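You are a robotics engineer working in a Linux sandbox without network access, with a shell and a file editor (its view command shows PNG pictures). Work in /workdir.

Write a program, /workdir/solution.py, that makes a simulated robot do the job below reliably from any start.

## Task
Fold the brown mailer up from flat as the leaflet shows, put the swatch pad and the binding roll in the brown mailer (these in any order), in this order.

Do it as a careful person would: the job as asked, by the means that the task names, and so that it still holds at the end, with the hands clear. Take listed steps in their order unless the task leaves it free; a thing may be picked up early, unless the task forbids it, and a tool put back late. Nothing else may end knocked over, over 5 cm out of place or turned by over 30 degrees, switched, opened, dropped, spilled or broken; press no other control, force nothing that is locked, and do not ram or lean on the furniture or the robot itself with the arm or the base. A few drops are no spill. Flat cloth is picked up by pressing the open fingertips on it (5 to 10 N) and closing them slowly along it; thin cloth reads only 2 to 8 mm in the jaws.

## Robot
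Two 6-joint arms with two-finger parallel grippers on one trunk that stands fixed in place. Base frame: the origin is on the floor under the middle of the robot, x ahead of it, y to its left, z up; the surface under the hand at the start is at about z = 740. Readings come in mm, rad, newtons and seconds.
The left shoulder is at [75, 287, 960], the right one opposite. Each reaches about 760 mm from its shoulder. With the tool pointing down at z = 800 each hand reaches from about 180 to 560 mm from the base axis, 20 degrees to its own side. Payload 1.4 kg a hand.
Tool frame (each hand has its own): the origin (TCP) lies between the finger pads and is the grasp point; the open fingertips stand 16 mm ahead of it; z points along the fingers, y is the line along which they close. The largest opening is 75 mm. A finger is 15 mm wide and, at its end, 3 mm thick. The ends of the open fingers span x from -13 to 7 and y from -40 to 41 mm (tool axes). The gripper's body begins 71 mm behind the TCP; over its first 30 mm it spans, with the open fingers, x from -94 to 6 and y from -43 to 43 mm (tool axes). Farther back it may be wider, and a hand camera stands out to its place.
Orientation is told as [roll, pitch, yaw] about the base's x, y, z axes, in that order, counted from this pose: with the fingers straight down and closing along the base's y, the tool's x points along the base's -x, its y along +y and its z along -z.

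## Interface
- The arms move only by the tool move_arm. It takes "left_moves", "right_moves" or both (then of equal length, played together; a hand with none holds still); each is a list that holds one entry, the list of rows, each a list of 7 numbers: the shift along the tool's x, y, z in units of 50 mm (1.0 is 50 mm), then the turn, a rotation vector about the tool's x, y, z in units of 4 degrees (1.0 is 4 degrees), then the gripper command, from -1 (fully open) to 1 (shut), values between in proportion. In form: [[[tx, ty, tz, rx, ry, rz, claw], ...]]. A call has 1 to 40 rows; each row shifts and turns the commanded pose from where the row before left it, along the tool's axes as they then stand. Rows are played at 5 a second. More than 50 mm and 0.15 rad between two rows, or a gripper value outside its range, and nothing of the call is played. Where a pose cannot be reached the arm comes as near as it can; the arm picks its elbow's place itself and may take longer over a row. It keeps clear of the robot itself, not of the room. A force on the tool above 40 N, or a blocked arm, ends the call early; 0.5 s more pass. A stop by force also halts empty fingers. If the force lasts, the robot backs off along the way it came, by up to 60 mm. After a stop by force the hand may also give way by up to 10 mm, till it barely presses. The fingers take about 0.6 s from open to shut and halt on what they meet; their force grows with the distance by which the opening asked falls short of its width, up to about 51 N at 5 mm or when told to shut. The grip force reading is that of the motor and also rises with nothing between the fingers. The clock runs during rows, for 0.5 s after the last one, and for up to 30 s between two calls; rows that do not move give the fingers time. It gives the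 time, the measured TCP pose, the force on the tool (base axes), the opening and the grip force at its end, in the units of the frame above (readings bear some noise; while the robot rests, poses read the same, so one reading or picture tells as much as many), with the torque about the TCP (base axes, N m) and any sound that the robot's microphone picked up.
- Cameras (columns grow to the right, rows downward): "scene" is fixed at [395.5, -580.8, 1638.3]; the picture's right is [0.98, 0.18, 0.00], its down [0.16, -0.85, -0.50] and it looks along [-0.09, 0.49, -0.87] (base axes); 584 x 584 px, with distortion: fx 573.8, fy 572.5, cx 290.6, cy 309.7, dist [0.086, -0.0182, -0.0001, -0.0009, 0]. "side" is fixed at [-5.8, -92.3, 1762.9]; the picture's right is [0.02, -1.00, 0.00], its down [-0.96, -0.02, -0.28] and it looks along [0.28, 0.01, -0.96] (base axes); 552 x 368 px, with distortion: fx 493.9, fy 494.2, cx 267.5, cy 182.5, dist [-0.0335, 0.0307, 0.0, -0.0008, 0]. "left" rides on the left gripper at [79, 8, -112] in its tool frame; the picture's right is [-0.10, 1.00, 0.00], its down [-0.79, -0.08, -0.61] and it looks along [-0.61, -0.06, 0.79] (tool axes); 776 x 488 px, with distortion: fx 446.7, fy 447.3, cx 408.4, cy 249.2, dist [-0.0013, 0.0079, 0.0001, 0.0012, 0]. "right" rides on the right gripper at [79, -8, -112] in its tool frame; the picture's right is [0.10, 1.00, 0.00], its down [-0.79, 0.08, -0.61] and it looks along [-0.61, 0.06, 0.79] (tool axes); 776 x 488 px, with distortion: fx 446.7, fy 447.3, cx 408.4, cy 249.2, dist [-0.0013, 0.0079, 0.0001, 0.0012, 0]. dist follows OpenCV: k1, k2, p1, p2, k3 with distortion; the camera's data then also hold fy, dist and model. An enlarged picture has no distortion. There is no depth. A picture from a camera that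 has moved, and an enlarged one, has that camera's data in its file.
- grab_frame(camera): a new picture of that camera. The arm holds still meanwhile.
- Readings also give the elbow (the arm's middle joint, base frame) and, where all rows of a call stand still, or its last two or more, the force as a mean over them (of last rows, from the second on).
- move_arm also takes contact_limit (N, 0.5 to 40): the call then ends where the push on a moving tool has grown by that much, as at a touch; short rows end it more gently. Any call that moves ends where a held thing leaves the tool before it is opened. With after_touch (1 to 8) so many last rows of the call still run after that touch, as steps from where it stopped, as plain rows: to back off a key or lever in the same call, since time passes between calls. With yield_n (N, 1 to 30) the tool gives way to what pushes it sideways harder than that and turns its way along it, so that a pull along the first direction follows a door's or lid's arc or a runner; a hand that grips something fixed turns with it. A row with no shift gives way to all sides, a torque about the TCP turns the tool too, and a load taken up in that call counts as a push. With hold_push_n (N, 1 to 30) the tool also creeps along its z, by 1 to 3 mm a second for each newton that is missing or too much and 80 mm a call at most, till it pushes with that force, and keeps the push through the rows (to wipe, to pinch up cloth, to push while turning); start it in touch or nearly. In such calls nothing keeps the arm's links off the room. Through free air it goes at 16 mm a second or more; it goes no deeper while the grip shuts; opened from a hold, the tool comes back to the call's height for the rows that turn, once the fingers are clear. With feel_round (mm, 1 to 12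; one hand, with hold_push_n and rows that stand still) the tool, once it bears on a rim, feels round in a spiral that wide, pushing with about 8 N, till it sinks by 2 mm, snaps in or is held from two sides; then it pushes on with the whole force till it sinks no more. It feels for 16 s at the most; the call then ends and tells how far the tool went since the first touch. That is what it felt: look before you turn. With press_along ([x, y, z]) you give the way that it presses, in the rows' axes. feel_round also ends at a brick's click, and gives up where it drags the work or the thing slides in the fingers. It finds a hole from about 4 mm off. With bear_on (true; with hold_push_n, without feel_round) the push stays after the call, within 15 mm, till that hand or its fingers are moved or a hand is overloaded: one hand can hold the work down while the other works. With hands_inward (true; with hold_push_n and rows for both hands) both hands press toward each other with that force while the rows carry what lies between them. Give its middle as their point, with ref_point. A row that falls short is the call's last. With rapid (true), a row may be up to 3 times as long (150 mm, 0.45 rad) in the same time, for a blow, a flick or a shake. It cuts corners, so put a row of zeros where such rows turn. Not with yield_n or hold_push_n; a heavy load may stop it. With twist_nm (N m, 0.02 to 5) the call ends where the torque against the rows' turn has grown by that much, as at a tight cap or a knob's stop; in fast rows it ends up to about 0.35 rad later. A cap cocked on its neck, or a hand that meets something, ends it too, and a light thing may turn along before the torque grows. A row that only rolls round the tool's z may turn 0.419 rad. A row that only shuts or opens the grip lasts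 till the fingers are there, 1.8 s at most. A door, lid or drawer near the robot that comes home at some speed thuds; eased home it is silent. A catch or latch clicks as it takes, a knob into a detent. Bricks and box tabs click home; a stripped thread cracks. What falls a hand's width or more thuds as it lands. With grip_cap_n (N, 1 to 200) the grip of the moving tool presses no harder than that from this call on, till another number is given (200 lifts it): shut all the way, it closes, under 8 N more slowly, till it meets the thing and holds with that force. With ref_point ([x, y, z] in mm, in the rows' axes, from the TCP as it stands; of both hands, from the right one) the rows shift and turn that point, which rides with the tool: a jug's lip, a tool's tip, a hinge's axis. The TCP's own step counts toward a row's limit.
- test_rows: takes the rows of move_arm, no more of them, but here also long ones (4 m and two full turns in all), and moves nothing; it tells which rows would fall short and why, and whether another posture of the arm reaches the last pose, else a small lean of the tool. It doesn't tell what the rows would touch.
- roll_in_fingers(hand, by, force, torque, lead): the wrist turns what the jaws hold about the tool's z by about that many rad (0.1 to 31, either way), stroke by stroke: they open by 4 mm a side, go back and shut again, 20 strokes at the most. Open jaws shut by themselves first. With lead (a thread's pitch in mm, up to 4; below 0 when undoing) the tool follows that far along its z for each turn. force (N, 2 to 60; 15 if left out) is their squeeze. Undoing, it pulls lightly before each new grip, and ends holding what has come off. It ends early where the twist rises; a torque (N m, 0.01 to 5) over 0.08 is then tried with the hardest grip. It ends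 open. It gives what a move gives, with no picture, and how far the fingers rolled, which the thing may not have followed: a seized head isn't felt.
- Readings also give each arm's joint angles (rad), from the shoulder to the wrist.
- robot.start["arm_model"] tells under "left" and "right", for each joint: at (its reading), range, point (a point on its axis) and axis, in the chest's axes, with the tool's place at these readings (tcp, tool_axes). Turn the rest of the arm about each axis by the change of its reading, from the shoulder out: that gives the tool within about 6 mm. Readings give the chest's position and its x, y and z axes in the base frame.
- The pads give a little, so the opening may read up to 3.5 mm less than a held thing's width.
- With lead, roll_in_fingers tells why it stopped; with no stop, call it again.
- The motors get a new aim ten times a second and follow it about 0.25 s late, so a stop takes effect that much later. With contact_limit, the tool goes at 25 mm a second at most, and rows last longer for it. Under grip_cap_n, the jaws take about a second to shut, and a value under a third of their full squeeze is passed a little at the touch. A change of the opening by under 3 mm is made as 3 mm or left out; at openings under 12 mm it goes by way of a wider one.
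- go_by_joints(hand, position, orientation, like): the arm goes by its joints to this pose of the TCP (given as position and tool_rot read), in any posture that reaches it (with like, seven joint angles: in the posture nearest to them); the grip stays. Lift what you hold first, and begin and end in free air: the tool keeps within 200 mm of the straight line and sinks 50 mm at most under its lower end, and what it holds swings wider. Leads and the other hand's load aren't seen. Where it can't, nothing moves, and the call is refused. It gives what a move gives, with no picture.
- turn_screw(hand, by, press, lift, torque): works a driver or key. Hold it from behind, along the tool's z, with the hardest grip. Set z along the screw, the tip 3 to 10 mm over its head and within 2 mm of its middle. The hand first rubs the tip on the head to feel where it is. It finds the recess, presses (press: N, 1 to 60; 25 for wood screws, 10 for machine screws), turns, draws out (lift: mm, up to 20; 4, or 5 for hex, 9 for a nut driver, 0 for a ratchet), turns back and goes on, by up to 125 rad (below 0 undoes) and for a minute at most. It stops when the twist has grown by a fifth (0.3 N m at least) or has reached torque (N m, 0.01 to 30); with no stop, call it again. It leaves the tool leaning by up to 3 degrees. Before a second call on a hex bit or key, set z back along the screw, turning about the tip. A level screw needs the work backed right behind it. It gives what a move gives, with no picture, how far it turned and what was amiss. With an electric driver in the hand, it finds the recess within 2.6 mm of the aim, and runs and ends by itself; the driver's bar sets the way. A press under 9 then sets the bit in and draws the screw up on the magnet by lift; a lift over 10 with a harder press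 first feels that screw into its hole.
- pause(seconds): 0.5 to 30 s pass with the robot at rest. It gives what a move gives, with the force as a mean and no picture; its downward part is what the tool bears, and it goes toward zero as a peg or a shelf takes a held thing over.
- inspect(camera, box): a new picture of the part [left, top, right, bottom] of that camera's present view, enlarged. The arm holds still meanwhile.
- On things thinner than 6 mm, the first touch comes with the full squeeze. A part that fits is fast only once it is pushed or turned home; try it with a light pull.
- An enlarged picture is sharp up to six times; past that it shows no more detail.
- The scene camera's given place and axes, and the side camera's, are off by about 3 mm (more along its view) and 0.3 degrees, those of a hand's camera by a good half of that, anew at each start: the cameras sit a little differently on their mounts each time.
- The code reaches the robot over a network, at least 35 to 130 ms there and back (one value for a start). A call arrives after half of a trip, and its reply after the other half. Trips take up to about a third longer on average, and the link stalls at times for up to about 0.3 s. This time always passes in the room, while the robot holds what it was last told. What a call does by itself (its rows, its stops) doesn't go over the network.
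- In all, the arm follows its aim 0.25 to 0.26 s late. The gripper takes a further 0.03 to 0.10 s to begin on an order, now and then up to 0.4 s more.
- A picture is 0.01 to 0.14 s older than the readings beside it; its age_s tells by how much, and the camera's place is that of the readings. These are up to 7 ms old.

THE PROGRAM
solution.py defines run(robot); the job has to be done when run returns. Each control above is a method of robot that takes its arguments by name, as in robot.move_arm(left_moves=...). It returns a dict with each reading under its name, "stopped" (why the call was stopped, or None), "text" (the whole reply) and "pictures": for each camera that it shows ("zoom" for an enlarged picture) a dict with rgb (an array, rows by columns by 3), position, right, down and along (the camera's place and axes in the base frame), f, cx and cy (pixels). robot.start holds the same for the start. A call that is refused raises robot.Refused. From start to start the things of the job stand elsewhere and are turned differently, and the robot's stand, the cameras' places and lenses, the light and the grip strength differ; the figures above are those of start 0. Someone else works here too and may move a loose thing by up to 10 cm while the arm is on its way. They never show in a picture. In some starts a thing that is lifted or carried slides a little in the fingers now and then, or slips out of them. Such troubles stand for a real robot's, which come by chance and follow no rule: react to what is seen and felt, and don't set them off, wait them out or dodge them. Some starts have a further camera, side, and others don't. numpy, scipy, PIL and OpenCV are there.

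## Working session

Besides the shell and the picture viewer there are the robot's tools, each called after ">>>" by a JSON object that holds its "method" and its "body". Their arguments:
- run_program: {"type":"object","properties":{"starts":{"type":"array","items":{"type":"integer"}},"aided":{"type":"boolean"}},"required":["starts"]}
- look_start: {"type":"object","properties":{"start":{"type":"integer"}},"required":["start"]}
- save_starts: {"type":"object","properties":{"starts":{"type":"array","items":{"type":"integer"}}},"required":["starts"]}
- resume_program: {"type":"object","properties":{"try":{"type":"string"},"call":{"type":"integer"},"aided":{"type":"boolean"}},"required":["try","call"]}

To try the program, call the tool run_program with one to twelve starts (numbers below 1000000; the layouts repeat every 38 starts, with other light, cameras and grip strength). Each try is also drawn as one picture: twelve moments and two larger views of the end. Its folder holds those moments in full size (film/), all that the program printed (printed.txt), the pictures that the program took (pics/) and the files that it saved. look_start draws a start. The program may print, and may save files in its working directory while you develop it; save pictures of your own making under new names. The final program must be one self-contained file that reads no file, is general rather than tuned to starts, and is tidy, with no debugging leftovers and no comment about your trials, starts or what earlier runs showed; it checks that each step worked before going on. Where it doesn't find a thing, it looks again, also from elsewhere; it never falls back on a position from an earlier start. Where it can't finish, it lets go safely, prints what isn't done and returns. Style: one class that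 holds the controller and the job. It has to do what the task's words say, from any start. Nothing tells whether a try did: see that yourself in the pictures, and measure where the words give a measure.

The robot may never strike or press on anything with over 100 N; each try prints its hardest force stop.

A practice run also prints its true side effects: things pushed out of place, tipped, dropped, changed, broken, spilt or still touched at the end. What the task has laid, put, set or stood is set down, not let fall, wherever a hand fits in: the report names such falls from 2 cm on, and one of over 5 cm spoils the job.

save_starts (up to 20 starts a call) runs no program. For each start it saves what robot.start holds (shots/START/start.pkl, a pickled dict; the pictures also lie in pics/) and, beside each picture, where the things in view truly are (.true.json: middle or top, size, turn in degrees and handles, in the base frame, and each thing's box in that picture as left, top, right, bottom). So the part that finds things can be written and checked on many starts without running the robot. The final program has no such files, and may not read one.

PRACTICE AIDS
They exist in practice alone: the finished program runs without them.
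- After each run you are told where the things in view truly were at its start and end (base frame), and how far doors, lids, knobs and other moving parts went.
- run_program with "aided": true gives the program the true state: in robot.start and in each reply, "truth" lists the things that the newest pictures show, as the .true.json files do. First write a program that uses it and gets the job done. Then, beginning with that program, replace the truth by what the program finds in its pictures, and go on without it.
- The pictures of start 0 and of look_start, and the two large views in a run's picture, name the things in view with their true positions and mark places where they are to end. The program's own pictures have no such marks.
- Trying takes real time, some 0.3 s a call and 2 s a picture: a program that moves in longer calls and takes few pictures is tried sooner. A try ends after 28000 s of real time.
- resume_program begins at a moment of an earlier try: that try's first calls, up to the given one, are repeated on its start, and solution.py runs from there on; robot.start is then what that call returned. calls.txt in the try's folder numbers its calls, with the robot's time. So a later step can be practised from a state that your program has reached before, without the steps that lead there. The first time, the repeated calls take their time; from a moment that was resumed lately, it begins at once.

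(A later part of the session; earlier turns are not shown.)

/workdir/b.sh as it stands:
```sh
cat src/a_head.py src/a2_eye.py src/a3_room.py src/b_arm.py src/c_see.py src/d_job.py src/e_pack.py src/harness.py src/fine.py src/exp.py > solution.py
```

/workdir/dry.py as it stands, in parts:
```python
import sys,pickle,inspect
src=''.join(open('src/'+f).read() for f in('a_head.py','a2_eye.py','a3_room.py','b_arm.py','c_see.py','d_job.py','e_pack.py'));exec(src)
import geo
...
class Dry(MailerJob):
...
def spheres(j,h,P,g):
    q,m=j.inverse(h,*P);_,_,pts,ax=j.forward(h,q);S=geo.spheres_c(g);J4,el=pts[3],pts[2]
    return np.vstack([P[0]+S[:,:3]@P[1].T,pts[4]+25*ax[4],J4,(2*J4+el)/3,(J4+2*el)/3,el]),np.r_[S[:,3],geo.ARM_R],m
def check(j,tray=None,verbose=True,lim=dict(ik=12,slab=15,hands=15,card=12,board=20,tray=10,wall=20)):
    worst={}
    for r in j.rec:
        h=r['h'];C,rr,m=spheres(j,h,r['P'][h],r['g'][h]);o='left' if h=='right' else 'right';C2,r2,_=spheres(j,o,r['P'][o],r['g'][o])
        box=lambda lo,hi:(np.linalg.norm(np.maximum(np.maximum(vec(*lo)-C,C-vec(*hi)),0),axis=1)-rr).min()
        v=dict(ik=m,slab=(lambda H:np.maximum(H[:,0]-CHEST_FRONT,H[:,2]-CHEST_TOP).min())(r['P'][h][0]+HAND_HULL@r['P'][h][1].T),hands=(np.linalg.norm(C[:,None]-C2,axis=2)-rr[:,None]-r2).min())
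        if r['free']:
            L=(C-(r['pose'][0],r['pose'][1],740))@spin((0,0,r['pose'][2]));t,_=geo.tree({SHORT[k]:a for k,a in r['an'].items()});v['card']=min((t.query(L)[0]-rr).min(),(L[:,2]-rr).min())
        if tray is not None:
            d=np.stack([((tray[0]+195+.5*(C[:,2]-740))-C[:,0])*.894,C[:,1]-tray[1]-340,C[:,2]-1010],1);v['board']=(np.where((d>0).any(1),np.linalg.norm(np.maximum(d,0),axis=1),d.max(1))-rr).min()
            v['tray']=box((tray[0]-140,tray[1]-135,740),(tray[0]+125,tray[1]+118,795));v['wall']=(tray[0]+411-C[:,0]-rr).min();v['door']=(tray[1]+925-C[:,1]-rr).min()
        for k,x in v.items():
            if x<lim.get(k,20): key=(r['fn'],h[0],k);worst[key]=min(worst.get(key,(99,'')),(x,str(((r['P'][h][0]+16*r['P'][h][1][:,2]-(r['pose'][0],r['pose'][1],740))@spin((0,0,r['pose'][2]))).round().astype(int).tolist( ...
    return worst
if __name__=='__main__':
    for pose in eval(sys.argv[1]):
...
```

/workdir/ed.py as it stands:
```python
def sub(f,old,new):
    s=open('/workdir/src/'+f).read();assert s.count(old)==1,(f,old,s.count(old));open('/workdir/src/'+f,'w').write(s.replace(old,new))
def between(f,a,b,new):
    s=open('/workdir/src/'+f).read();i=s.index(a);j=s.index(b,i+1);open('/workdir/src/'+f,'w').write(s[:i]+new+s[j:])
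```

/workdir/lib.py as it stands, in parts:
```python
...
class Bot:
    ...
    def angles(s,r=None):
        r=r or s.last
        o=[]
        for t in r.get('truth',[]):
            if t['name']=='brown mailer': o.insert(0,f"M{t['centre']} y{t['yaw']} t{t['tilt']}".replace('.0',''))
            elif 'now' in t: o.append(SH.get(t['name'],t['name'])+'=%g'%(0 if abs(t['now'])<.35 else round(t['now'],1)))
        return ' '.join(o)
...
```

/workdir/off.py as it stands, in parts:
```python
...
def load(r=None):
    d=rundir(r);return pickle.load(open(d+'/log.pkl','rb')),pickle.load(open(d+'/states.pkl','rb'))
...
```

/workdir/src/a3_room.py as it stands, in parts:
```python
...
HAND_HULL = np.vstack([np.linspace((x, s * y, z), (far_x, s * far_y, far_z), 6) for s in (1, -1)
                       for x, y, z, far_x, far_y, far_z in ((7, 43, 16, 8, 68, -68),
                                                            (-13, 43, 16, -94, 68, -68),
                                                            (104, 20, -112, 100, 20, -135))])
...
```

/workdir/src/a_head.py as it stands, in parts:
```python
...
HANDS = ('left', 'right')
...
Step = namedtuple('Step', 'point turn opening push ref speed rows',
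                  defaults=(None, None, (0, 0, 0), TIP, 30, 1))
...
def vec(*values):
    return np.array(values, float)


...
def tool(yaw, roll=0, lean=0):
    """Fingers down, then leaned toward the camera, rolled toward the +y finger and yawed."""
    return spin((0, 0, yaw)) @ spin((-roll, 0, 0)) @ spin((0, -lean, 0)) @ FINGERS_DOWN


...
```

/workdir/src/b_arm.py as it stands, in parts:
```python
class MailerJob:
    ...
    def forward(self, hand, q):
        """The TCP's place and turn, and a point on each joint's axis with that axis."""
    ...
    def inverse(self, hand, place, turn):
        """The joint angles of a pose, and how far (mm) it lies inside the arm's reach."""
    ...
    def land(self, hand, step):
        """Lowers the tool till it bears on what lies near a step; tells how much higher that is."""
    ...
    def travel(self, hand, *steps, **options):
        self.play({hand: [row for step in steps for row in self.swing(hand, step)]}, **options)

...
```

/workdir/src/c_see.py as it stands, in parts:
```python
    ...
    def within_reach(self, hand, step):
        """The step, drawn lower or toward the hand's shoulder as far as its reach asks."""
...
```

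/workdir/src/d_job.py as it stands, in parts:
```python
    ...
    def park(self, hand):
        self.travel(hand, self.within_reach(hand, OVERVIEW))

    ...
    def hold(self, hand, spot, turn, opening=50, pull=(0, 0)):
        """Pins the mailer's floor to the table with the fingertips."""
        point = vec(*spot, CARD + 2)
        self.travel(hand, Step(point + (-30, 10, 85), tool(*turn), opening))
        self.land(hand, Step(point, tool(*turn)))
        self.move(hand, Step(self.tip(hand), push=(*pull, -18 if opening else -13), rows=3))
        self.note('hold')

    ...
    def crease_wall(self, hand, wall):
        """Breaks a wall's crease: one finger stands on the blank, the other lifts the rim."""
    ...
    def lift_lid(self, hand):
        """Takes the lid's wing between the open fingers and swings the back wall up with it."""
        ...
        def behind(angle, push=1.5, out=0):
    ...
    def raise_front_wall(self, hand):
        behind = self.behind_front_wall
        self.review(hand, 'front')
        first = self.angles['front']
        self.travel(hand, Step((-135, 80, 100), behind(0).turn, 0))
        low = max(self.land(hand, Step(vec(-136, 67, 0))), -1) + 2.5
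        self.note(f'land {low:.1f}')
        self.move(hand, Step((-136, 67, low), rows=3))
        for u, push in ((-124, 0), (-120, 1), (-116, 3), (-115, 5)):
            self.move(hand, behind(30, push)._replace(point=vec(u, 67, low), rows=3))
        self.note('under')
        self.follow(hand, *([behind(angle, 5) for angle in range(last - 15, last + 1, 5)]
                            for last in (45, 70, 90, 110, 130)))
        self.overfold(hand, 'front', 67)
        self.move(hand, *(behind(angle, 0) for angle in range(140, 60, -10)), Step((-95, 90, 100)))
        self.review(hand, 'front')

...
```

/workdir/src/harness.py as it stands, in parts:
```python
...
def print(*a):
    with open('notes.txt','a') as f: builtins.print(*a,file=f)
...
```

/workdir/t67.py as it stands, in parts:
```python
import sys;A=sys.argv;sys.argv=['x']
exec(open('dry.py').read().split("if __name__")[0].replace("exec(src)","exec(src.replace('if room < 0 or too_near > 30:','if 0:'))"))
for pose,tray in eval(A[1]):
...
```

View /workdir/runs/114_start0/film/09_195s.png

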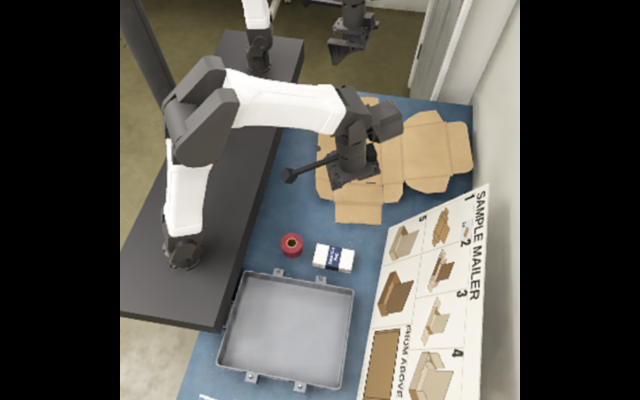

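```bash
cd /workdir; cat > e.py <<'EOF'
from ed import *
sub('d_job.py',"low = max(self.land(hand, Step(vec(-136, 67, 0))), -1) + 2.5","low = max(self.land(hand, Step(vec(-136, 67, 0), behind(0).turn)), -1) + 2.5")
EOF
python3 e.py; sh b.sh; python3 t67.py "[((381,129,8),(289,-385))]"
cat > t83.py <<'EOF'
import sys;A=sys.argv;sys.argv=['x']
exec(open('dry.py').read().split("if __name__")[0].replace("exec(src)","exec(src.replace('if room < 0 or too_near > 30:','if 0:'))"))
j=Dry(0,(385,125,7))
for h in HANDS: j.travel(h,j.within_reach(h,Step((20,170,190),tool(-75,0,10))))
j.angles.update(back=15,front=20)
j.hold('right', (-26, 55), (-100, -50, 8), 0)
j.park('left')
j.rec=[]
j.lift_lid('left')
for r in j.rec[:30]:
    P=r['P']['left'];q,m=j.inverse('left',*P);_,_,pts,ax=j.forward('left',q)
    C,rr,m=spheres(j,'left',P,75);C2,r2,_=spheres(j,'right',r['P']['right'],0)
    print(r['fn'],P[0],'flange',pts[4],'wrist',pts[3],'elbow',pts[2],'cam',P[0]+P[1]@(86,0,-124),np.degrees(q),round((np.linalg.norm(C[:,None]-C2,axis=2)-rr[:,None]-r2).min()))
EOF
python3 t83.py
```

```text
(381, 129, 8) (289, -385) land<raise_front_wall r slab -16 [-136,-67,-2]M; raise_front_wall r slab -16 [-136,-67,-1]M; fold_ear r board 10 [112,-127,41]M; crease_top<close_side l door 12 [-15,225,98]F; roll_side<close_side l door 18 [-15,196,42]M
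park<review [287. 337. 906.] flange [ 310.  347. 1076.] wrist [ 303.  345. 1150.] elbow [  66.  301. 1224.] cam [ 189.  369. 1016.] [ 11.  -3. 124.  54.  -8. -23.] 177
lift_lid<lift_lid [322. 330. 900.] flange [ 332.  355. 1070.] wrist [ 321.  353. 1143.] elbow [  87.  305. 1224.] cam [ 214.  360. 1001.] [ 11.   2. 121.  48. -12. -17.] 171
lift_lid<lift_lid [357. 324. 895.] flange [ 354.  364. 1062.] wrist [ 338.  360. 1134.] elbow [ 107.  310. 1223.] cam [241. 352. 987.] [ 12.   6. 118.  43. -17. -11.] 172
lift_lid<lift_lid [391. 319. 891.] flange [ 375.  373. 1053.] wrist [ 354.  369. 1124.] elbow [ 127.  316. 1219.] cam [268. 344. 974.] [ 13.  11. 115.  37. -21.  -5.] 183
lift_lid<lift_lid [424. 316. 888.] flange [ 395.  383. 1043.] wrist [ 370.  377. 1112.] elbow [ 147.  322. 1215.] cam [295. 339. 962.] [ 14.  15. 113.  32. -26.   0.] 201
lift_lid<lift_lid [455. 313. 885.] flange [ 415.  394. 1032.] wrist [ 385.  386. 1099.] elbow [ 166.  328. 1208.] cam [321. 335. 952.] [ 15.  20. 110.  26. -30.   6.] 215
lift_lid<lift_lid [483. 312. 883.] flange [ 433.  405. 1019.] wrist [ 400.  395. 1085.] elbow [ 184.  335. 1201.] cam [346. 332. 943.] [ 16.  24. 107.  21. -35.  12.] 212
lift_lid<lift_lid [509. 312. 881.] flange [ 450.  416. 1006.] wrist [ 413.  405. 1069.] elbow [ 201.  342. 1191.] cam [369. 332. 934.] [ 17.  29. 104.  16. -39.  18.] 214
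lift_lid<lift_lid [532. 314. 880.] flange [465. 427. 991.] wrist [ 425.  414. 1051.] elbow [ 218.  349. 1180.] cam [390. 333. 926.] [ 17.  33. 101.  10. -44.  23.] 219
lift_lid<lift_lid [551. 316. 878.] flange [480. 438. 975.] wrist [ 435.  424. 1033.] elbow [ 233.  357. 1168.] cam [408. 337. 919.] [ 18.  38.  98.   5. -48.  29.] 227
lift_lid<lift_lid [567. 319. 875.] flange [492. 449. 958.] wrist [ 445.  433. 1013.] elbow [ 248.  365. 1155.] cam [422. 342. 911.] [ 19.  43.  96.  -1. -53.  35.] 235
lift_lid<lift_lid [579. 323. 872.] flange [503. 461. 941.] wrist [452. 442. 992.] elbow [ 261.  373. 1140.] cam [434. 349. 903.] [ 20.  47.  93.  -6. -57.  41.] 244
lift_lid<lift_lid [579. 321. 860.] flange [503. 459. 929.] wrist [452. 441. 980.] elbow [ 265.  374. 1135.] cam [434. 347. 891.] [ 20.  49.  93.  -8. -57.  41.] 240
lift_lid<lift_lid [580. 319. 849.] flange [503. 457. 918.] wrist [452. 439. 968.] elbow [ 270.  374. 1129.] cam [434. 346. 880.] [ 20.  50.  93. -11. -57.  41.] 237
lift_lid<lift_lid [580. 318. 837.] flange [504. 456. 906.] wrist [452. 438. 956.] elbow [ 274.  375. 1124.] cam [435. 344. 868.] [ 19.  52.  94. -13. -57.  42.] 234
lift_lid<lift_lid [580. 316. 825.] flange [504. 454. 894.] wrist [452. 436. 944.] elbow [ 279.  376. 1117.] cam [435. 342. 856.] [ 19.  53.  94. -15. -57.  42.] 231
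lift_lid<lift_lid [580. 314. 814.] flange [504. 452. 883.] wrist [452. 435. 932.] elbow [ 284.  377. 1111.] cam [435. 341. 845.] [ 19.  55.  94. -16. -57.  42.] 229
lift_lid<lift_lid [580. 313. 802.] flange [504. 451. 871.] wrist [452. 433. 921.] elbow [ 288.  377. 1104.] cam [435. 339. 833.] [ 19.  57.  94. -18. -57.  42.] 227
lift_lid<lift_lid [581. 308. 797.] flange [505. 446. 866.] wrist [452. 428. 915.] elbow [ 291.  376. 1101.] cam [436. 334. 828.] [ 18.  58.  94. -20. -56.  43.] 223
lift_lid<lift_lid [582. 303. 792.] flange [505. 441. 861.] wrist [452. 424. 909.] elbow [ 293.  374. 1099.] cam [436. 329. 823.] [ 18.  58.  94. -21. -56.  44.] 219
lift_lid<lift_lid [583. 293. 792.] flange [507. 431. 861.] wrist [452. 415. 908.] elbow [ 294.  369. 1099.] cam [438. 319. 823.] [ 16.  58.  95. -23. -55.  45.] 212
lift_lid<lift_lid [584. 283. 792.] flange [508. 421. 861.] wrist [452. 406. 907.] elbow [ 295.  363. 1100.] cam [439. 309. 823.] [ 15.  58.  96. -25. -54.  46.] 205
lift_lid<lift_lid [585. 273. 792.] flange [509. 411. 861.] wrist [452. 397. 906.] elbow [ 296.  358. 1101.] cam [440. 299. 823.] [ 14.  58.  96. -26. -53.  48.] 197
lift_lid<lift_lid [587. 263. 792.] flange [510. 401. 861.] wrist [452. 388. 905.] elbow [ 297.  353. 1101.] cam [441. 289. 823.] [ 13.  58.  97. -28. -52.  49.] 191
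lift_lid<lift_lid [582. 262. 802.] flange [507. 401. 869.] wrist [449. 388. 912.] elbow [ 293.  353. 1107.] cam [437. 292. 827.] [ 13.  56.  98. -29. -53.  47.] 190
lift_lid<lift_lid [578. 260. 811.] flange [504. 402. 877.] wrist [445. 388. 919.] elbow [ 289.  352. 1114.] cam [432. 295. 830.] [ 13.  54. 100. -30. -55.  45.] 189
lift_lid<lift_lid [571. 259. 822.] flange [499. 402. 885.] wrist [439. 388. 926.] elbow [ 283.  352. 1121.] cam [426. 299. 834.] [ 13.  52. 102. -31. -57.  43.] 188
lift_lid<lift_lid [565. 258. 832.] flange [494. 402. 894.] wrist [433. 388. 933.] elbow [ 278.  351. 1128.] cam [420. 302. 837.] [ 13.  50. 104. -32. -58.  41.] 188
lift_lid<lift_lid [556. 256. 841.] flange [488. 402. 902.] wrist [427. 387. 941.] elbow [ 271.  350. 1136.] cam [414. 305. 840.] [ 13.  48. 106. -33. -60.  38.] 187
lift_lid<lift_lid [548. 254. 851.] flange [482. 401. 911.] wrist [420. 386. 949.] elbow [ 264.  349. 1143.] cam [408. 308. 843.] [ 13.  46. 108. -33. -62.  35.] 187
```

```bash
cd /workdir; ls runs/114_start0/pics | tail -12; python3 - <<'EOF'
import cv2,glob
f=sorted(glob.glob('runs/114_start0/pics/*left*.png'))
print(f[-8:])
ims=[cv2.imread(x) for x in (f[2],f[4],f[-1],f[-9])]
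import numpy as np
cv2.imwrite('v/a.png',np.vstack([np.hstack(ims[:2]),np.hstack(ims[2:])]))
EOF
```

```text
153_left.json
153_left.png
159_left.json
159_left.png
162_left.json
162_left.png
168_left.json
168_left.png
170_left.json
170_left.png
177_left.json
177_left.png
['runs/114_start0/pics/144_left.png', 'runs/114_start0/pics/151_left.png', 'runs/114_start0/pics/153_left.png', 'runs/114_start0/pics/159_left.png', 'runs/114_start0/pics/162_left.png', 'runs/114_start0/pics/168_left.png', 'runs/114_start0/pics/170_left.png', 'runs/114_start0/pics/177_left.png']
```

```bash
cd /workdir; python3 - <<'EOF'
import cv2,glob,pickle,numpy as np
s=pickle.load(open('shots/0/start.pkl','rb'))['pictures']
im=s['scene']['rgb'][...,::-1]
a=cv2.resize(im[0:200,330:584],None,fx=3,fy=3,interpolation=cv2.INTER_CUBIC)
f=sorted(glob.glob('runs/114_start0/pics/*right*.png'));print(len(f))
g=sorted(glob.glob('runs/114_start0/pics/*left*.png'))
ims=[cv2.resize(cv2.imread(x),None,fx=.38,fy=.38) for x in f[:11]+g[:1]]
m=np.vstack([np.hstack(ims[i:i+3]) for i in range(0,12,3)])
H=max(a.shape[0],m.shape[0]);pad=lambda x:np.pad(x,((0,H-x.shape[0]),(0,0),(0,0)))
cv2.imwrite('v/a.png',np.hstack([pad(a),pad(m)]))
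EOF
```

```text
17
```

View /workdir/v/a.png

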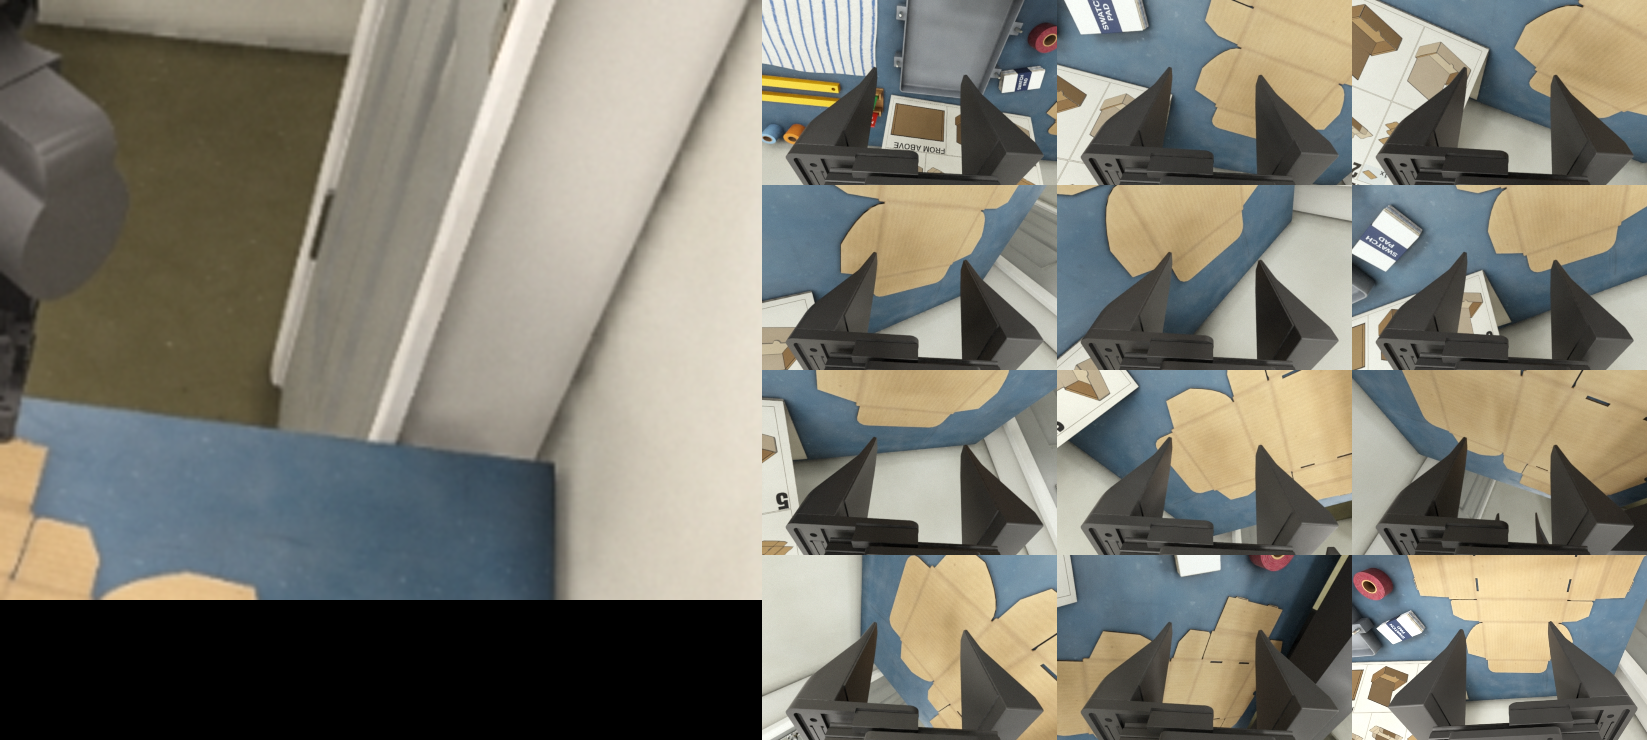

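```bash
cd /workdir; cat > t84.py <<'EOF'
import pickle,numpy as np,cv2,json,glob
s=pickle.load(open('shots/0/start.pkl','rb'))['pictures']['scene']
def ray(c,px):
    K=np.array([[c['f'],0,c['cx']],[0,c.get('fy',c['f']),c['cy']],[0,0,1]])
    n=cv2.undistortPoints(np.float32([[px]]),K,np.float32(c['dist']))[0,0]
    return np.array(c['position']),n[0]*np.array(c['right'])+n[1]*np.array(c['down'])+np.array(c['along'])
for name,p,z in [('floor corner',(275,385),0),('table corner',(555,463),740),('table edge',(25,398),740)]:
    o,d=ray(s,(330+p[0]/3,p[1]/3));print(name,o+d*(z-o[2])/d[2])
for name,p in [('frame far',(352,10)),('leaf l',(365,10)),('leaf l low',(280,420)),('trim',(520,10)),('trim low',(370,435)),('trim2',(555,5)),('trim2 low',(398,438)),('corner',(745,5)),('corner low',(538,458)),('latch',(322,225))]:
    o,d=ray(s,(330+p[0]/3,p[1]/3));print(name,[(y,(o+d*(y-o[1])/d[1]).round()[[0,2]].tolist()) for y in (450,550,650)])
EOF
python3 t84.py; python3 - <<'EOF'
import cv2,glob,numpy as np
g=sorted(glob.glob('/workdir/runs/114_start0/pics/*left*.png'))
ims=[cv2.resize(cv2.imread(x),None,fx=.5,fy=.5) for x in g[1:13]]
cv2.imwrite('/workdir/v/a.png',np.vstack([np.hstack(ims[i:i+3]) for i in range(0,12,3)]));print(g[1:13])
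EOF
```

```text
floor corner [ 582.37947546 1265.09129337    0.        ]
table corner [695.11500916 386.67339075 740.        ]
table edge [321.28092623 386.95289116 740.        ]
frame far [(450, [487.0, 1004.0]), (550, [496.0, 942.0]), (650, [505.0, 881.0])]
leaf l [(450, [495.0, 1005.0]), (550, [504.0, 943.0]), (650, [514.0, 882.0])]
leaf l low [(450, [510.0, 691.0]), (550, [521.0, 599.0]), (650, [532.0, 507.0])]
trim [(450, [581.0, 1013.0]), (550, [599.0, 952.0]), (650, [617.0, 891.0])]
trim low [(450, [578.0, 687.0]), (550, [596.0, 595.0]), (650, [613.0, 503.0])]
trim2 [(450, [599.0, 1017.0]), (550, [619.0, 957.0]), (650, [639.0, 897.0])]
trim2 low [(450, [599.0, 688.0]), (550, [618.0, 595.0]), (650, [638.0, 503.0])]
corner [(450, [700.0, 1026.0]), (550, [730.0, 966.0]), (650, [759.0, 907.0])]
corner low [(450, [702.0, 684.0]), (550, [731.0, 592.0]), (650, [761.0, 499.0])]
latch [(450, [503.0, 860.0]), (550, [513.0, 785.0]), (650, [524.0, 709.0])]
['/workdir/runs/114_start0/pics/003_left.png', '/workdir/runs/114_start0/pics/006_left.png', '/workdir/runs/114_start0/pics/009_left.png', '/workdir/runs/114_start0/pics/013_left.png', '/workdir/runs/114_start0/pics/016_left.png', '/workdir/runs/114_start0/pics/019_left.png', '/workdir/runs/114_start0/pics/023_left.png', '/workdir/runs/114_start0/pics/026_left.png', '/workdir/runs/114_start0/pics/029_left.png', '/workdir/runs/114_start0/pics/033_left.png', '/workdir/runs/114_start0/pics/036_left.png', '/workdir/runs/114_start0/pics/085_left.png']
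```

View /workdir/v/a.png

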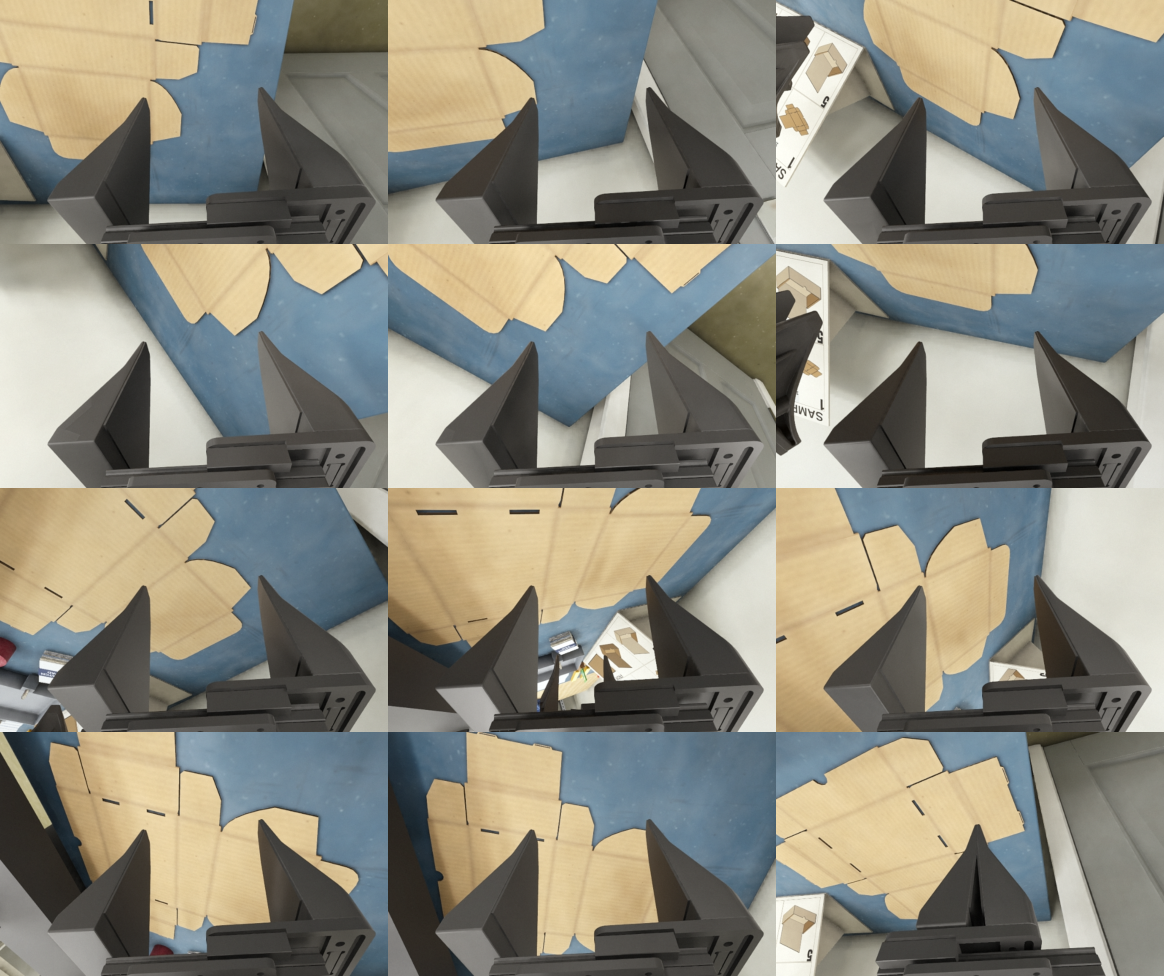

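```bash
cd /workdir; python3 - <<'EOF'
s=open('dry.py').read()
s=s.replace("v['door']=(tray[1]+925-C[:,1]-rr).min()","v['door']=box((tray[0]+289,tray[1]+835,0),(2000,2000,2000))")
open('dry.py','w').write(s)
EOF
cat >> t83.py <<'EOF'
print()
for r in j.rec[8:26]:
    P=r['P']['left'];C,rr,m=spheres(j,'left',P,75);d=np.linalg.norm(np.maximum(vec(578,450)-C[:,:2],0),axis=1)-rr;i=d.argmin()
    H=P[0]+HAND_HULL@P[1].T
    print(P[0],round(d[i]),C[i],(C[i]-P[0])@P[1],rr[i],np.linalg.norm(np.maximum(vec(578,450)-H[:,:2],0),axis=1).min().round())
EOF
python3 t83.py | tail -18; python3 t67.py "[((385,125,7),(289,-385)),((389,165,9),(289,-335)),((410,205,10),(339,-235))]"; grep -n "spheres_c" -A14 geo.py | head -50
```

```text
[532. 314. 880.] 28 [550. 421. 904.] [-80.  49. -61.] 12.0 25.0
[551. 316. 878.] 15 [566. 426. 891.] [-80.  49. -61.] 12.0 8.0
[567. 319. 875.] 5 [575. 432. 895.] [-81.  35. -74.] 13.0 0.0
[579. 323. 872.] -7 [575. 438. 921.] [-80.   0. -97.] 19.0 0.0
[579. 321. 860.] -5 [576. 436. 910.] [-80.   0. -97.] 19.0 0.0
[580. 319. 849.] -4 [576. 435. 898.] [-80.   0. -97.] 19.0 0.0
[580. 318. 837.] -2 [576. 433. 886.] [-80.   0. -97.] 19.0 1.0
[580. 316. 825.] 0 [576. 431. 875.] [-80.   0. -97.] 19.0 2.0
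[580. 314. 814.] 1 [576. 430. 863.] [-80.   0. -97.] 19.0 4.0
[580. 313. 802.] 3 [577. 428. 851.] [-80.   0. -97.] 19.0 6.0
[581. 308. 797.] 8 [577. 423. 846.] [-80.   0. -97.] 19.0 11.0
[582. 303. 792.] 12 [521. 446. 880.] [ -62.  -17. -166.] 45.0 16.0
[583. 293. 792.] 13 [522. 435. 880.] [ -61.  -18. -166.] 45.0 26.0
[584. 283. 792.] 15 [523. 425. 880.] [ -61.  -18. -166.] 45.0 35.0
[585. 273. 792.] 20 [524. 415. 881.] [ -61.  -18. -166.] 45.0 45.0
[587. 263. 792.] 25 [525. 404. 881.] [ -60.  -19. -166.] 45.0 55.0
[582. 262. 802.] 27 [522. 405. 889.] [ -61.  -18. -166.] 45.0 57.0
[578. 260. 811.] 30 [518. 405. 897.] [ -61.  -18. -166.] 45.0 59.0
(385, 125, 7) (289, -385) lift_lid l door -7 [227,161,123]F; raise_back_wall l door 6 [186,173,78]F; land<raise_front_wall r slab -13 [-136,-67,-2]M; raise_front_wall r slab -13 [-136,-67,-1]M; fold_ear r board 7 [112,-127,41]M
(389, 165, 9) (289, -335) lift_lid l door -1 [227,161,123]F; raise_back_wall l door 15 [186,173,78]F; land<raise_front_wall r slab -6 [-136,-67,-2]M; raise_front_wall r slab -6 [-136,-67,-1]M; fold_ear r board -3 [112,-127,41]M
(410, 205, 10) (339, -235) fold_ear r board 8 [112,-127,41]M; fold_ear r tray 1 [-71,-148,23]M
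86:    q,m,arm=ik(side,p@M.T+o,M@R);S=np.array([spheres_c(w['g']) for w in W])
87-    C=np.concatenate([p[:,None]+np.einsum('nij,nkj->nki',R,S[...,:3]),(arm-o)@M],1);r=np.r_[S[0,:,3],ARM_R]
88-    Cw=C@M.T+o;d=np.stack([Cw[...,0]-130,abs(Cw[...,2]-860)-30],-1);slab=(np.where((d>0).any(-1),np.linalg.norm(np.maximum(d,0),axis=-1),d.max(-1))-r).min(1)
89-    return dict(q=q,m=m,C=C,r=r,slab=slab)
90-_sp={}
91:def spheres_c(g):
92-    g=round(g)
93-    if g not in _sp:_sp[g]=spheres(g)
94-    return _sp[g]
95-def card_clear(W,b,near=28,who=False):
96-    """clearance to the card and table; the fingers may touch the panels in skip, and the table near the tip"""
97:    out=[];nm=[];nf=len(spheres_c(0))-32;tipz=16-spheres_c(0)[:,2]
98-    for w,C in zip(W,b['C']):
99-        t,names=tree(w['ang']);d,i=t.query(C);d=d-b['r']-1.4
100-        if w['skip']:
101-            t2,n2=tree(w['ang'],w['skip']);d2,i2=t2.query(C[:nf]);d[:nf]=d2-b['r'][:nf]-1.4
102-        d[:nf]+=5
103-        tb=C[:,2]-b['r'];tb[:nf]+=np.maximum(0,22-tipz[:nf]*.35)
104-        k=d.argmin();out.append(min(d[k],tb.min()));nm.append((n2[i2[k]] if w['skip'] and k<nf else names[i[k]],int(k)) if d[k]<tb.min() else ('table',int(tb.argmin())))
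105-    return (np.array(out),nm) if who else np.array(out)
106-def pair(a,b):
107-    d=np.linalg.norm(a['C'][:,:,None]-b['C'][:,None],axis=-1)-a['r'][:,None]-b['r'][None]
108-    return d.min((1,2))
109-if __name__=='__main__':
110-    exec(open('lib.py').read().split('import builtins')[0]);exec(open('caldata.py').read())
111-    for h,s in(('left',1),('right',-1)):
```

```bash
cd /workdir; cat src/a2_eye.py
```

```text
def card_edges():
    """Points along every panel's rim: the panel's number, the flat point, the outward normal."""
    found = []
    for number, panel in enumerate(PANELS.values()):
        for a, b in zip(panel.corners, np.roll(panel.corners, -1, 0)):
            length = np.linalg.norm(b - a)
            normal = vec(a[1] - b[1], b[0] - a[0]) / length
            normal *= np.sign(normal @ (a - panel.corners.mean(0)))
            for along in np.arange(3, length - 2, 5):
                found.append((number, *(a + (b - a) * along / length), CARD / 2, *normal, 0))
    found = np.array(found)
    return found[:, 0].astype(int), found[:, 1:4], found[:, 4:]


EDGE_PANEL, EDGE_POINT, EDGE_NORMAL = card_edges()


@lru_cache(64)
def stacked(angle_items):
    return [np.array(part) for part in zip(*fold(dict(angle_items)).values())]


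def placed(pose, angles):
    """All panels' turns and shifts in the base frame, for a mailer at x, y and yaw."""
    turns, shifts = stacked(tuple(angles.items()))
    yaw = spin((0, 0, pose[2]))
    return yaw @ turns, shifts @ yaw.T + (pose[0], pose[1], TABLE)


def chroma_of(colour):
    return (colour[..., 0] - colour[..., 2]) / (colour[..., 0] + colour[..., 2] + 10)


def balanced(colour):
    """The picture with brightness and colour cast set by its bluest and its brownest part."""
    few = colour[::4, ::4]
    (red, green, blue), chroma = cv2.split(few), chroma_of(few) * (few[..., 1] > 40)
    gains = [usual / np.median(few[tint > 0.78 * np.percentile(tint, 98)], 0)
             for usual, tint in ((TABLE_COLOUR, -chroma * (green > 1.1 * red) * (blue < 1.5 * green)),
                                 (CARD_COLOUR, chroma * (green > 0.68 * red) * (green < red)))
             if np.percentile(tint, 98) > 0.08]
    return colour * np.float32(np.mean(gains or [1], 0))


def view_of(picture):
    """A picture with its camera, and with what in it has the colour of card or of the table."""
    colour = balanced(cv2.GaussianBlur(picture['rgb'].astype(np.float32), (0, 0), 0.8))
    (red, green, blue), chroma = cv2.split(colour), chroma_of(colour)
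    card = (chroma > 0.1) & (green > 0.62 * red) & (green < 0.94 * red)
    table = (chroma < -0.09) & (green > 0.62 * blue)
    return View(vec(*picture['position']),
                np.array([picture['right'], picture['down'], picture['along']], float),
                vec(picture['f'], picture.get('fy', picture['f'])),
                vec(picture['cx'], picture['cy']), picture.get('dist', np.zeros(5)),
                colour, card.astype(np.float32), table.astype(np.float32))


def project(view, points):
    """The pixels of points; those far outside the field of view get a pixel off the picture."""
    local = (points - view.position) @ view.axes.T
    flat = local[..., :2] / np.maximum(local[..., 2:], 1)
    x, y = flat[..., 0], flat[..., 1]
    k1, k2, p1, p2, k3 = view.dist
    r2 = np.minimum(x * x + y * y, 2)
    bulge = 1 + r2 * (k1 + r2 * (k2 + r2 * k3))
    bent = np.stack([x * bulge + 2 * p1 * x * y + p2 * (r2 + 2 * x * x),
                     y * bulge + 2 * p2 * x * y + p1 * (r2 + 2 * y * y)], -1)
    return np.where(r2[..., None] < 2, bent, flat) * view.focal + view.centre


def sample(image, pixels):
    """The image's values at these pixels, 0 off the picture."""
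    spots = np.clip(pixels, -9, 9999).astype(np.float32).reshape(-1, 2)
    padded = np.resize(spots, (len(spots) // 1000 + 1, 1000, 2))
    values = cv2.remap(image, padded, None, cv2.INTER_LINEAR)
    return values.reshape(-1, *image.shape[2:])[:len(spots)].reshape(*pixels.shape[:-1],
                                                                    *image.shape[2:])


def first_hit(eye, points, turns, shifts):
    """How far along the ray from the eye through each point (1 at the point) card is met."""
    nearest = np.full(len(points), np.inf)
    for panel, turn, shift in zip(PANELS.values(), turns, shifts):
        start, rays = (eye - shift) @ turn, (points - eye) @ turn
        far = (CARD / 2 - start[2]) / np.where(abs(rays[:, 2]) > 1e-9, rays[:, 2], 1e-9)
        met = (far > 0) & inside(panel.corners, start + far[:, None] * rays)
        nearest = np.where(met, np.minimum(nearest, far), nearest)
    return nearest


def outline(view, pose, angles):
    """The rim points that form the card's outline: their numbers, and their flat points."""
    turns, shifts = placed(pose, angles)
    turn, shift = turns[EDGE_PANEL], shifts[EDGE_PANEL]
    eye = np.einsum('ni,nij->nj', view.position - shift, turn) - EDGE_POINT
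    rim_shows = (eye * EDGE_NORMAL).sum(1) > 0
    flat = EDGE_POINT + np.outer(np.sign(eye[:, 2]) * np.where(rim_shows, -1, 1), UP * CARD / 2)
    clear = np.all([np.isinf(first_hit(view.position, np.einsum(
        'nij,nj->ni', turn, EDGE_POINT + out * EDGE_NORMAL) + shift, turns, shifts))
        for out in (1.5, 5)], 0)
    broadside = abs(eye[:, 2]) > 0.1 * np.linalg.norm(eye, axis=1)
    chosen = np.flatnonzero(clear & broadside)
    return chosen, flat[chosen]


def carried(pose, angles, chosen, flat):
    """Flat points of the chosen rim points' panels, in the base frame."""
    turns, shifts = placed(pose, angles)
    return np.einsum('nij,nj->ni', turns[EDGE_PANEL[chosen]], flat) + shifts[EDGE_PANEL[chosen]]


def find_edges(view, pose, angles, reach):
    """Seeks the step from card to table across the expected outline, `reach` pixels each way."""
    chosen, flat = outline(view, pose, angles)
    normals = EDGE_NORMAL[chosen]
    at, out, along = (project(view, carried(pose, angles, chosen, flat + step))
                      for step in (0, normals, np.cross(normals, UP)))
    across = (along - at)[:, ::-1] * (1, -1)
    across *= (np.sign(((out - at) * across).sum(1))
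               / (np.linalg.norm(across, axis=1) + 1e-9))[:, None]
    offsets = np.arange(-reach - 3, reach + 3.1, 0.5)
    line = at[:, None] + across[:, None] * offsets[:, None]
    warmth = sample(view.colour[..., 0] - view.colour[..., 2], line)
    drop = ((warmth[:, 4:-8] - warmth[:, 8:-4]) * sample(view.card, line[:, :-12])
            * sample(view.table, line[:, 12:]))
    best = np.clip(drop.argmax(1), 1, drop.shape[1] - 2)
    before, peak, after = (drop[np.arange(len(at)), best + k] for k in (-1, 0, 1))
    finer = np.clip((before - after) / (2 * (before - 2 * peak + after) - 1e-6), -1, 1)
    pixels = at + across * (offsets[6:-6][best] + finer / 2)[:, None]
    seen = peak > 12
    return Edges(chosen[seen], flat[seen], pixels[seen], across[seen])


def misfit(view, pose, angles, edges):
    """How many pixels each found edge lies from where this mailer would have it."""
    at = project(view, carried(pose, angles, edges.chosen, edges.flat))
    return ((at - edges.pixels) * edges.across).sum(1)


def nudged(view, change):
    """The view with its camera turned (degrees) and shifted (mm) a little."""
    return view._replace(axes=spin(change[:3]) @ view.axes, position=view.position + change[3:])


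def align(view, pose, angles, camera_doubt, pose_doubt, angle_doubt, reaches):
    """Fits camera, pose and crease angles to the edges in a view, each within its doubt."""
    names = list(angle_doubt)
    doubt = np.r_[np.repeat(camera_doubt, 3), np.repeat(pose_doubt, (2, 1)),
                  list(angle_doubt.values())]

    def unpack(x):
        x = x * doubt
        return (nudged(view, x[:6]), pose + x[6:9],
                {**angles, **{name: angles.get(name, 0) + d for name, d in zip(names, x[9:])}})

    x = np.zeros(len(doubt))
    for reach in reaches:
        edges = find_edges(*unpack(x), reach)
        for _ in range(3):
            off = misfit(*unpack(x), edges)
            slopes = np.array([misfit(*unpack(x + 0.01 * step), edges) - off
                               for step in np.eye(len(x))]) / 0.01
            weighted = slopes / (1 + (5 * off / reach) ** 2) / reach
            x = x - np.linalg.solve(weighted @ slopes.T + np.eye(len(x)), weighted @ off + x)
    good = abs(misfit(*unpack(x), edges)) < 1.5
    spread = doubt * np.sqrt(np.diag(np.linalg.inv(weighted @ slopes.T + np.eye(len(x)))))
    return Fit(*unpack(x), Edges(*(part[good] for part in edges)), spread[6:9],
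               dict(zip(names, spread[9:])))


def hangs_on(name, crease):
    return name is not None and (name == crease or hangs_on(PANELS[name].parent, crease))


def silhouette(view, pose, angles):
    """Which pixels the mailer would cover, in a picture of a quarter of the size."""
    covered = np.zeros_like(view.card[::4, ::4])
    for panel, turn, shift in zip(PANELS.values(), *placed(pose, angles)):
        pixels = project(view, panel.corners @ turn.T[:2] + CARD / 2 * turn[:, 2] + shift)
        cv2.fillConvexPoly(covered, np.int32(pixels.clip(-9999, 9999)), 1, shift=2)
    return covered


def rim_score(view, pose, angles, chosen):
    """The share of these rim points at which the picture steps from card to something else."""
    points = np.array([carried(pose, angles, chosen, EDGE_POINT[chosen] + out * EDGE_NORMAL[chosen])
                       for out in (-3.5, 3.5)])
    shown = first_hit(view.position, points[0], *placed(pose, angles)) > 0.98
    pixels = project(view, points)
    inner, outer = sample(view.colour, pixels)
    step = np.linalg.norm(inner - outer, axis=1) / (np.linalg.norm(inner + outer, axis=1) + 1)
    return np.mean(np.minimum(step / 0.1, 1) * shown * outer.any(1) * sample(view.card, pixels[0]))


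def seek_angle(view, pose, angles, crease):
    """The angle of a crease that best explains the picture."""
    chosen = np.flatnonzero(np.array([hangs_on(name, crease) for name in PANELS])[EDGE_PANEL])
    tried = np.arange(-80, 140, 3.0) if 'ear' in crease else np.arange(0, 110, 1.5)
    trials = [{**angles, crease: angle} for angle in tried]
    covers = np.array([silhouette(view, pose, trial) for trial in trials])
    changing = (covers.sum((1, 2)) - covers.min(0).sum()).max()
    scores = ((covers * (view.card - view.table)[::4, ::4]).sum((1, 2)) / max(changing, 200)
              + [rim_score(view, pose, trial, chosen) for trial in trials]
              - abs(tried - angles.get(crease, 0)) / 1000)
    return tried[scores.argmax()]


def outline_scores(view, pose, angles, turns, shifts):
    """For rigid moves of the mailer, the share of its outline that parts card from table."""
    chosen, flat = (part[::3] for part in outline(view, pose, angles))
    pairs = np.array([carried(pose, angles, chosen, flat + out * EDGE_NORMAL[chosen])
                      for out in (-9, 9)])
    sign = cv2.GaussianBlur(view.card - view.table, (0, 0), 2)
    scores = []
    for first in range(0, len(turns), 2000):
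        moved = (pairs @ turns[first:first + 2000, None].swapaxes(-1, -2)
                 + shifts[first:first + 2000, None, None])
        inner, outer = sample(sign, project(view, moved)).swapaxes(0, 1)
        scores.append((np.minimum(inner, -outer) + (inner - outer) / 4).mean(1) / 1.5)
    return np.concatenate(scores)


def lattice(*spans):
    """All combinations of values, each from minus to plus its span in the given steps."""
    axes = [np.arange(-(span // step), span // step + 1) * step for span, step in spans]
    return np.stack(np.meshgrid(*axes), -1).reshape(-1, len(spans)).astype(float)


def seek_mailer(view, pose, angles, far, turned):
    """The best pose of the mailer within that far and that many degrees, with its score."""
    for moves in (lattice((far, 14), (far, 14), (turned, 5)), lattice((9, 3), (9, 3), (3, 1))):
        turns = Rotation.from_euler('z', moves[:, 2:], degrees=True).as_matrix()
        centre = vec(pose[0], pose[1], 0)
        scores = outline_scores(view, pose, angles, turns,
                                centre - turns @ centre + moves * (1, 1, 0))
        pose = pose + moves[scores.argmax()]
    return pose, scores.max()


def seek_camera(view, pose):
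    """The view with its camera turned so that it best shows the flat blank at this pose."""
    for moves in (lattice((7.5, 1.5), (7.5, 1.5), (6, 3)), lattice((1, 0.5), (1, 0.5), (2, 1))):
        turns = view.axes.T @ Rotation.from_rotvec(moves, degrees=True).as_matrix() @ view.axes
        scores = outline_scores(view, pose, {}, turns, view.position - turns @ view.position)
        view = view._replace(axes=view.axes @ turns[scores.argmax()])
    return view


def agreement(view, pose, angles):
    """The share of the expected outline that the picture bears out, where it can tell."""
    chosen, flat = outline(view, pose, angles)
    inner, outer = (project(view, carried(pose, angles, chosen, flat + out * EDGE_NORMAL[chosen]))
                    for out in (-6, 6))
    right = (sample(view.card, inner) * sample(view.table, outer)).sum()
    wrong = np.maximum(sample(view.table, inner),
                       sample(view.card, inner) * sample(view.card, outer)).sum()
    return (right + 8) / (right + wrong + 8)


def read_mailer(view, pose, angles, creases):
    """Fits the mailer's pose and crease angles to a view; these creases may lie anywhere."""
    loose = {name: 3 for name, angle in angles.items() if angle}
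    fit = align(view, pose, angles, (0.25, 1), (4, 1.5), {**loose, **dict.fromkeys(creases, 8)},
                (16, 8, 4))
    if len(fit.edges.chosen) > 25:
        pose = fit.pose
    for crease in creases:
        angles = {**angles, crease: seek_angle(view, pose, angles, crease)}
    if not creases:
        return fit
    return align(view, pose, angles, (0.25, 1), (3, 1), {**loose, **dict.fromkeys(creases, 4)},
                 (8, 4))
```

```bash
cd /workdir; cat > t85.py <<'EOF'
import sys;A=sys.argv;sys.argv=['x']
exec(open('dry.py').read().split("if __name__")[0].replace("exec(src)","exec(src.replace('if room < 0 or too_near > 30:','if 0:'))"))
for pose in ((385,125,7),(417,205,10.5),(417,40,9),(430,130,12)):
    j=Dry(0,pose)
    for h in HANDS: j.travel(h,j.within_reach(h,Step((20,170,190),tool(-75,0,10))))
    j.angles.update(front=20)
    j.park('left')
    j.hold('right', (-26, 55), (-100, -50, 8), 0)
    j.rec=[]
    j.width=lambda h:70
    j.crease_wall('left','back');j.park('left')
    print(pose,check(j,lim=dict(ik=12,slab=0,hands=60,card=-99)))
EOF
python3 t85.py; cat t73.py; python3 t73.py 114_20 114_11 114_0 114_31
```

```text
(385, 125, 7) {}
(417, 205, 10.5) {}
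(417, 40, 9) {}
(430, 130, 12) {}
import sys;A=sys.argv;sys.argv=['x']
exec(open('off.py').read())
ims=[]
for r in A[1:]:
    log,S=load(r);j=job({k:v for k,v in S[1].items() if k[0]!='_'})
    V=[view_at(e) for e in log[:25]];j.table,j.clutter=map_table(V,np.vstack([moved(BLANK.data,j.pose),*map(j.footprint,THINGS)]));print([[round(float(seek_thing(v,n,j.things[n],60)[1]),2) for n in THINGS] for v in V[22:]])
    im=np.full((420,620,3),255,np.uint8);P=lambda p:(int((620-p[1])/2),int((880-p[0])/2))
    c=cells(np.arange(60,860,5.),np.arange(-560,620,5.),TABLE).reshape(-1,3)
    for p in c[inset(j.table,c)>0]: cv2.circle(im,P(p),2,(190,210,230),-1)
    for p in j.clutter: cv2.circle(im,P(p),1,(0,0,0),-1)
    for p in moved(BLANK.data,j.pose): cv2.circle(im,P(p),1,(200,140,60),-1)
    goal=min(lattice((24, 8), (120, 10), (6, 3)) + (398, 135, 9), key=j.drawback)
    for p in moved(HIGH_SWEEP.data,goal): cv2.circle(im,P(p),0,(0,160,0),-1)
    for n in THINGS:
        for p in j.footprint(n): cv2.circle(im,P(p),1,(255,0,0),-1)
    ims.append(im)
show(ims,3,520,A[1:])
[[0.23, 0.39], [0.8, 0.77], [0.74, 0.08]]
[[0.74, 0.28], [0.92, 0.59], [0.71, 0.8]]
[[0.68, 0.09], [0.42, 0.87], [0.65, 0.55]]
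[[0.1, 0.92], [0.27, 0.78], [0.77, 0.23]]
```

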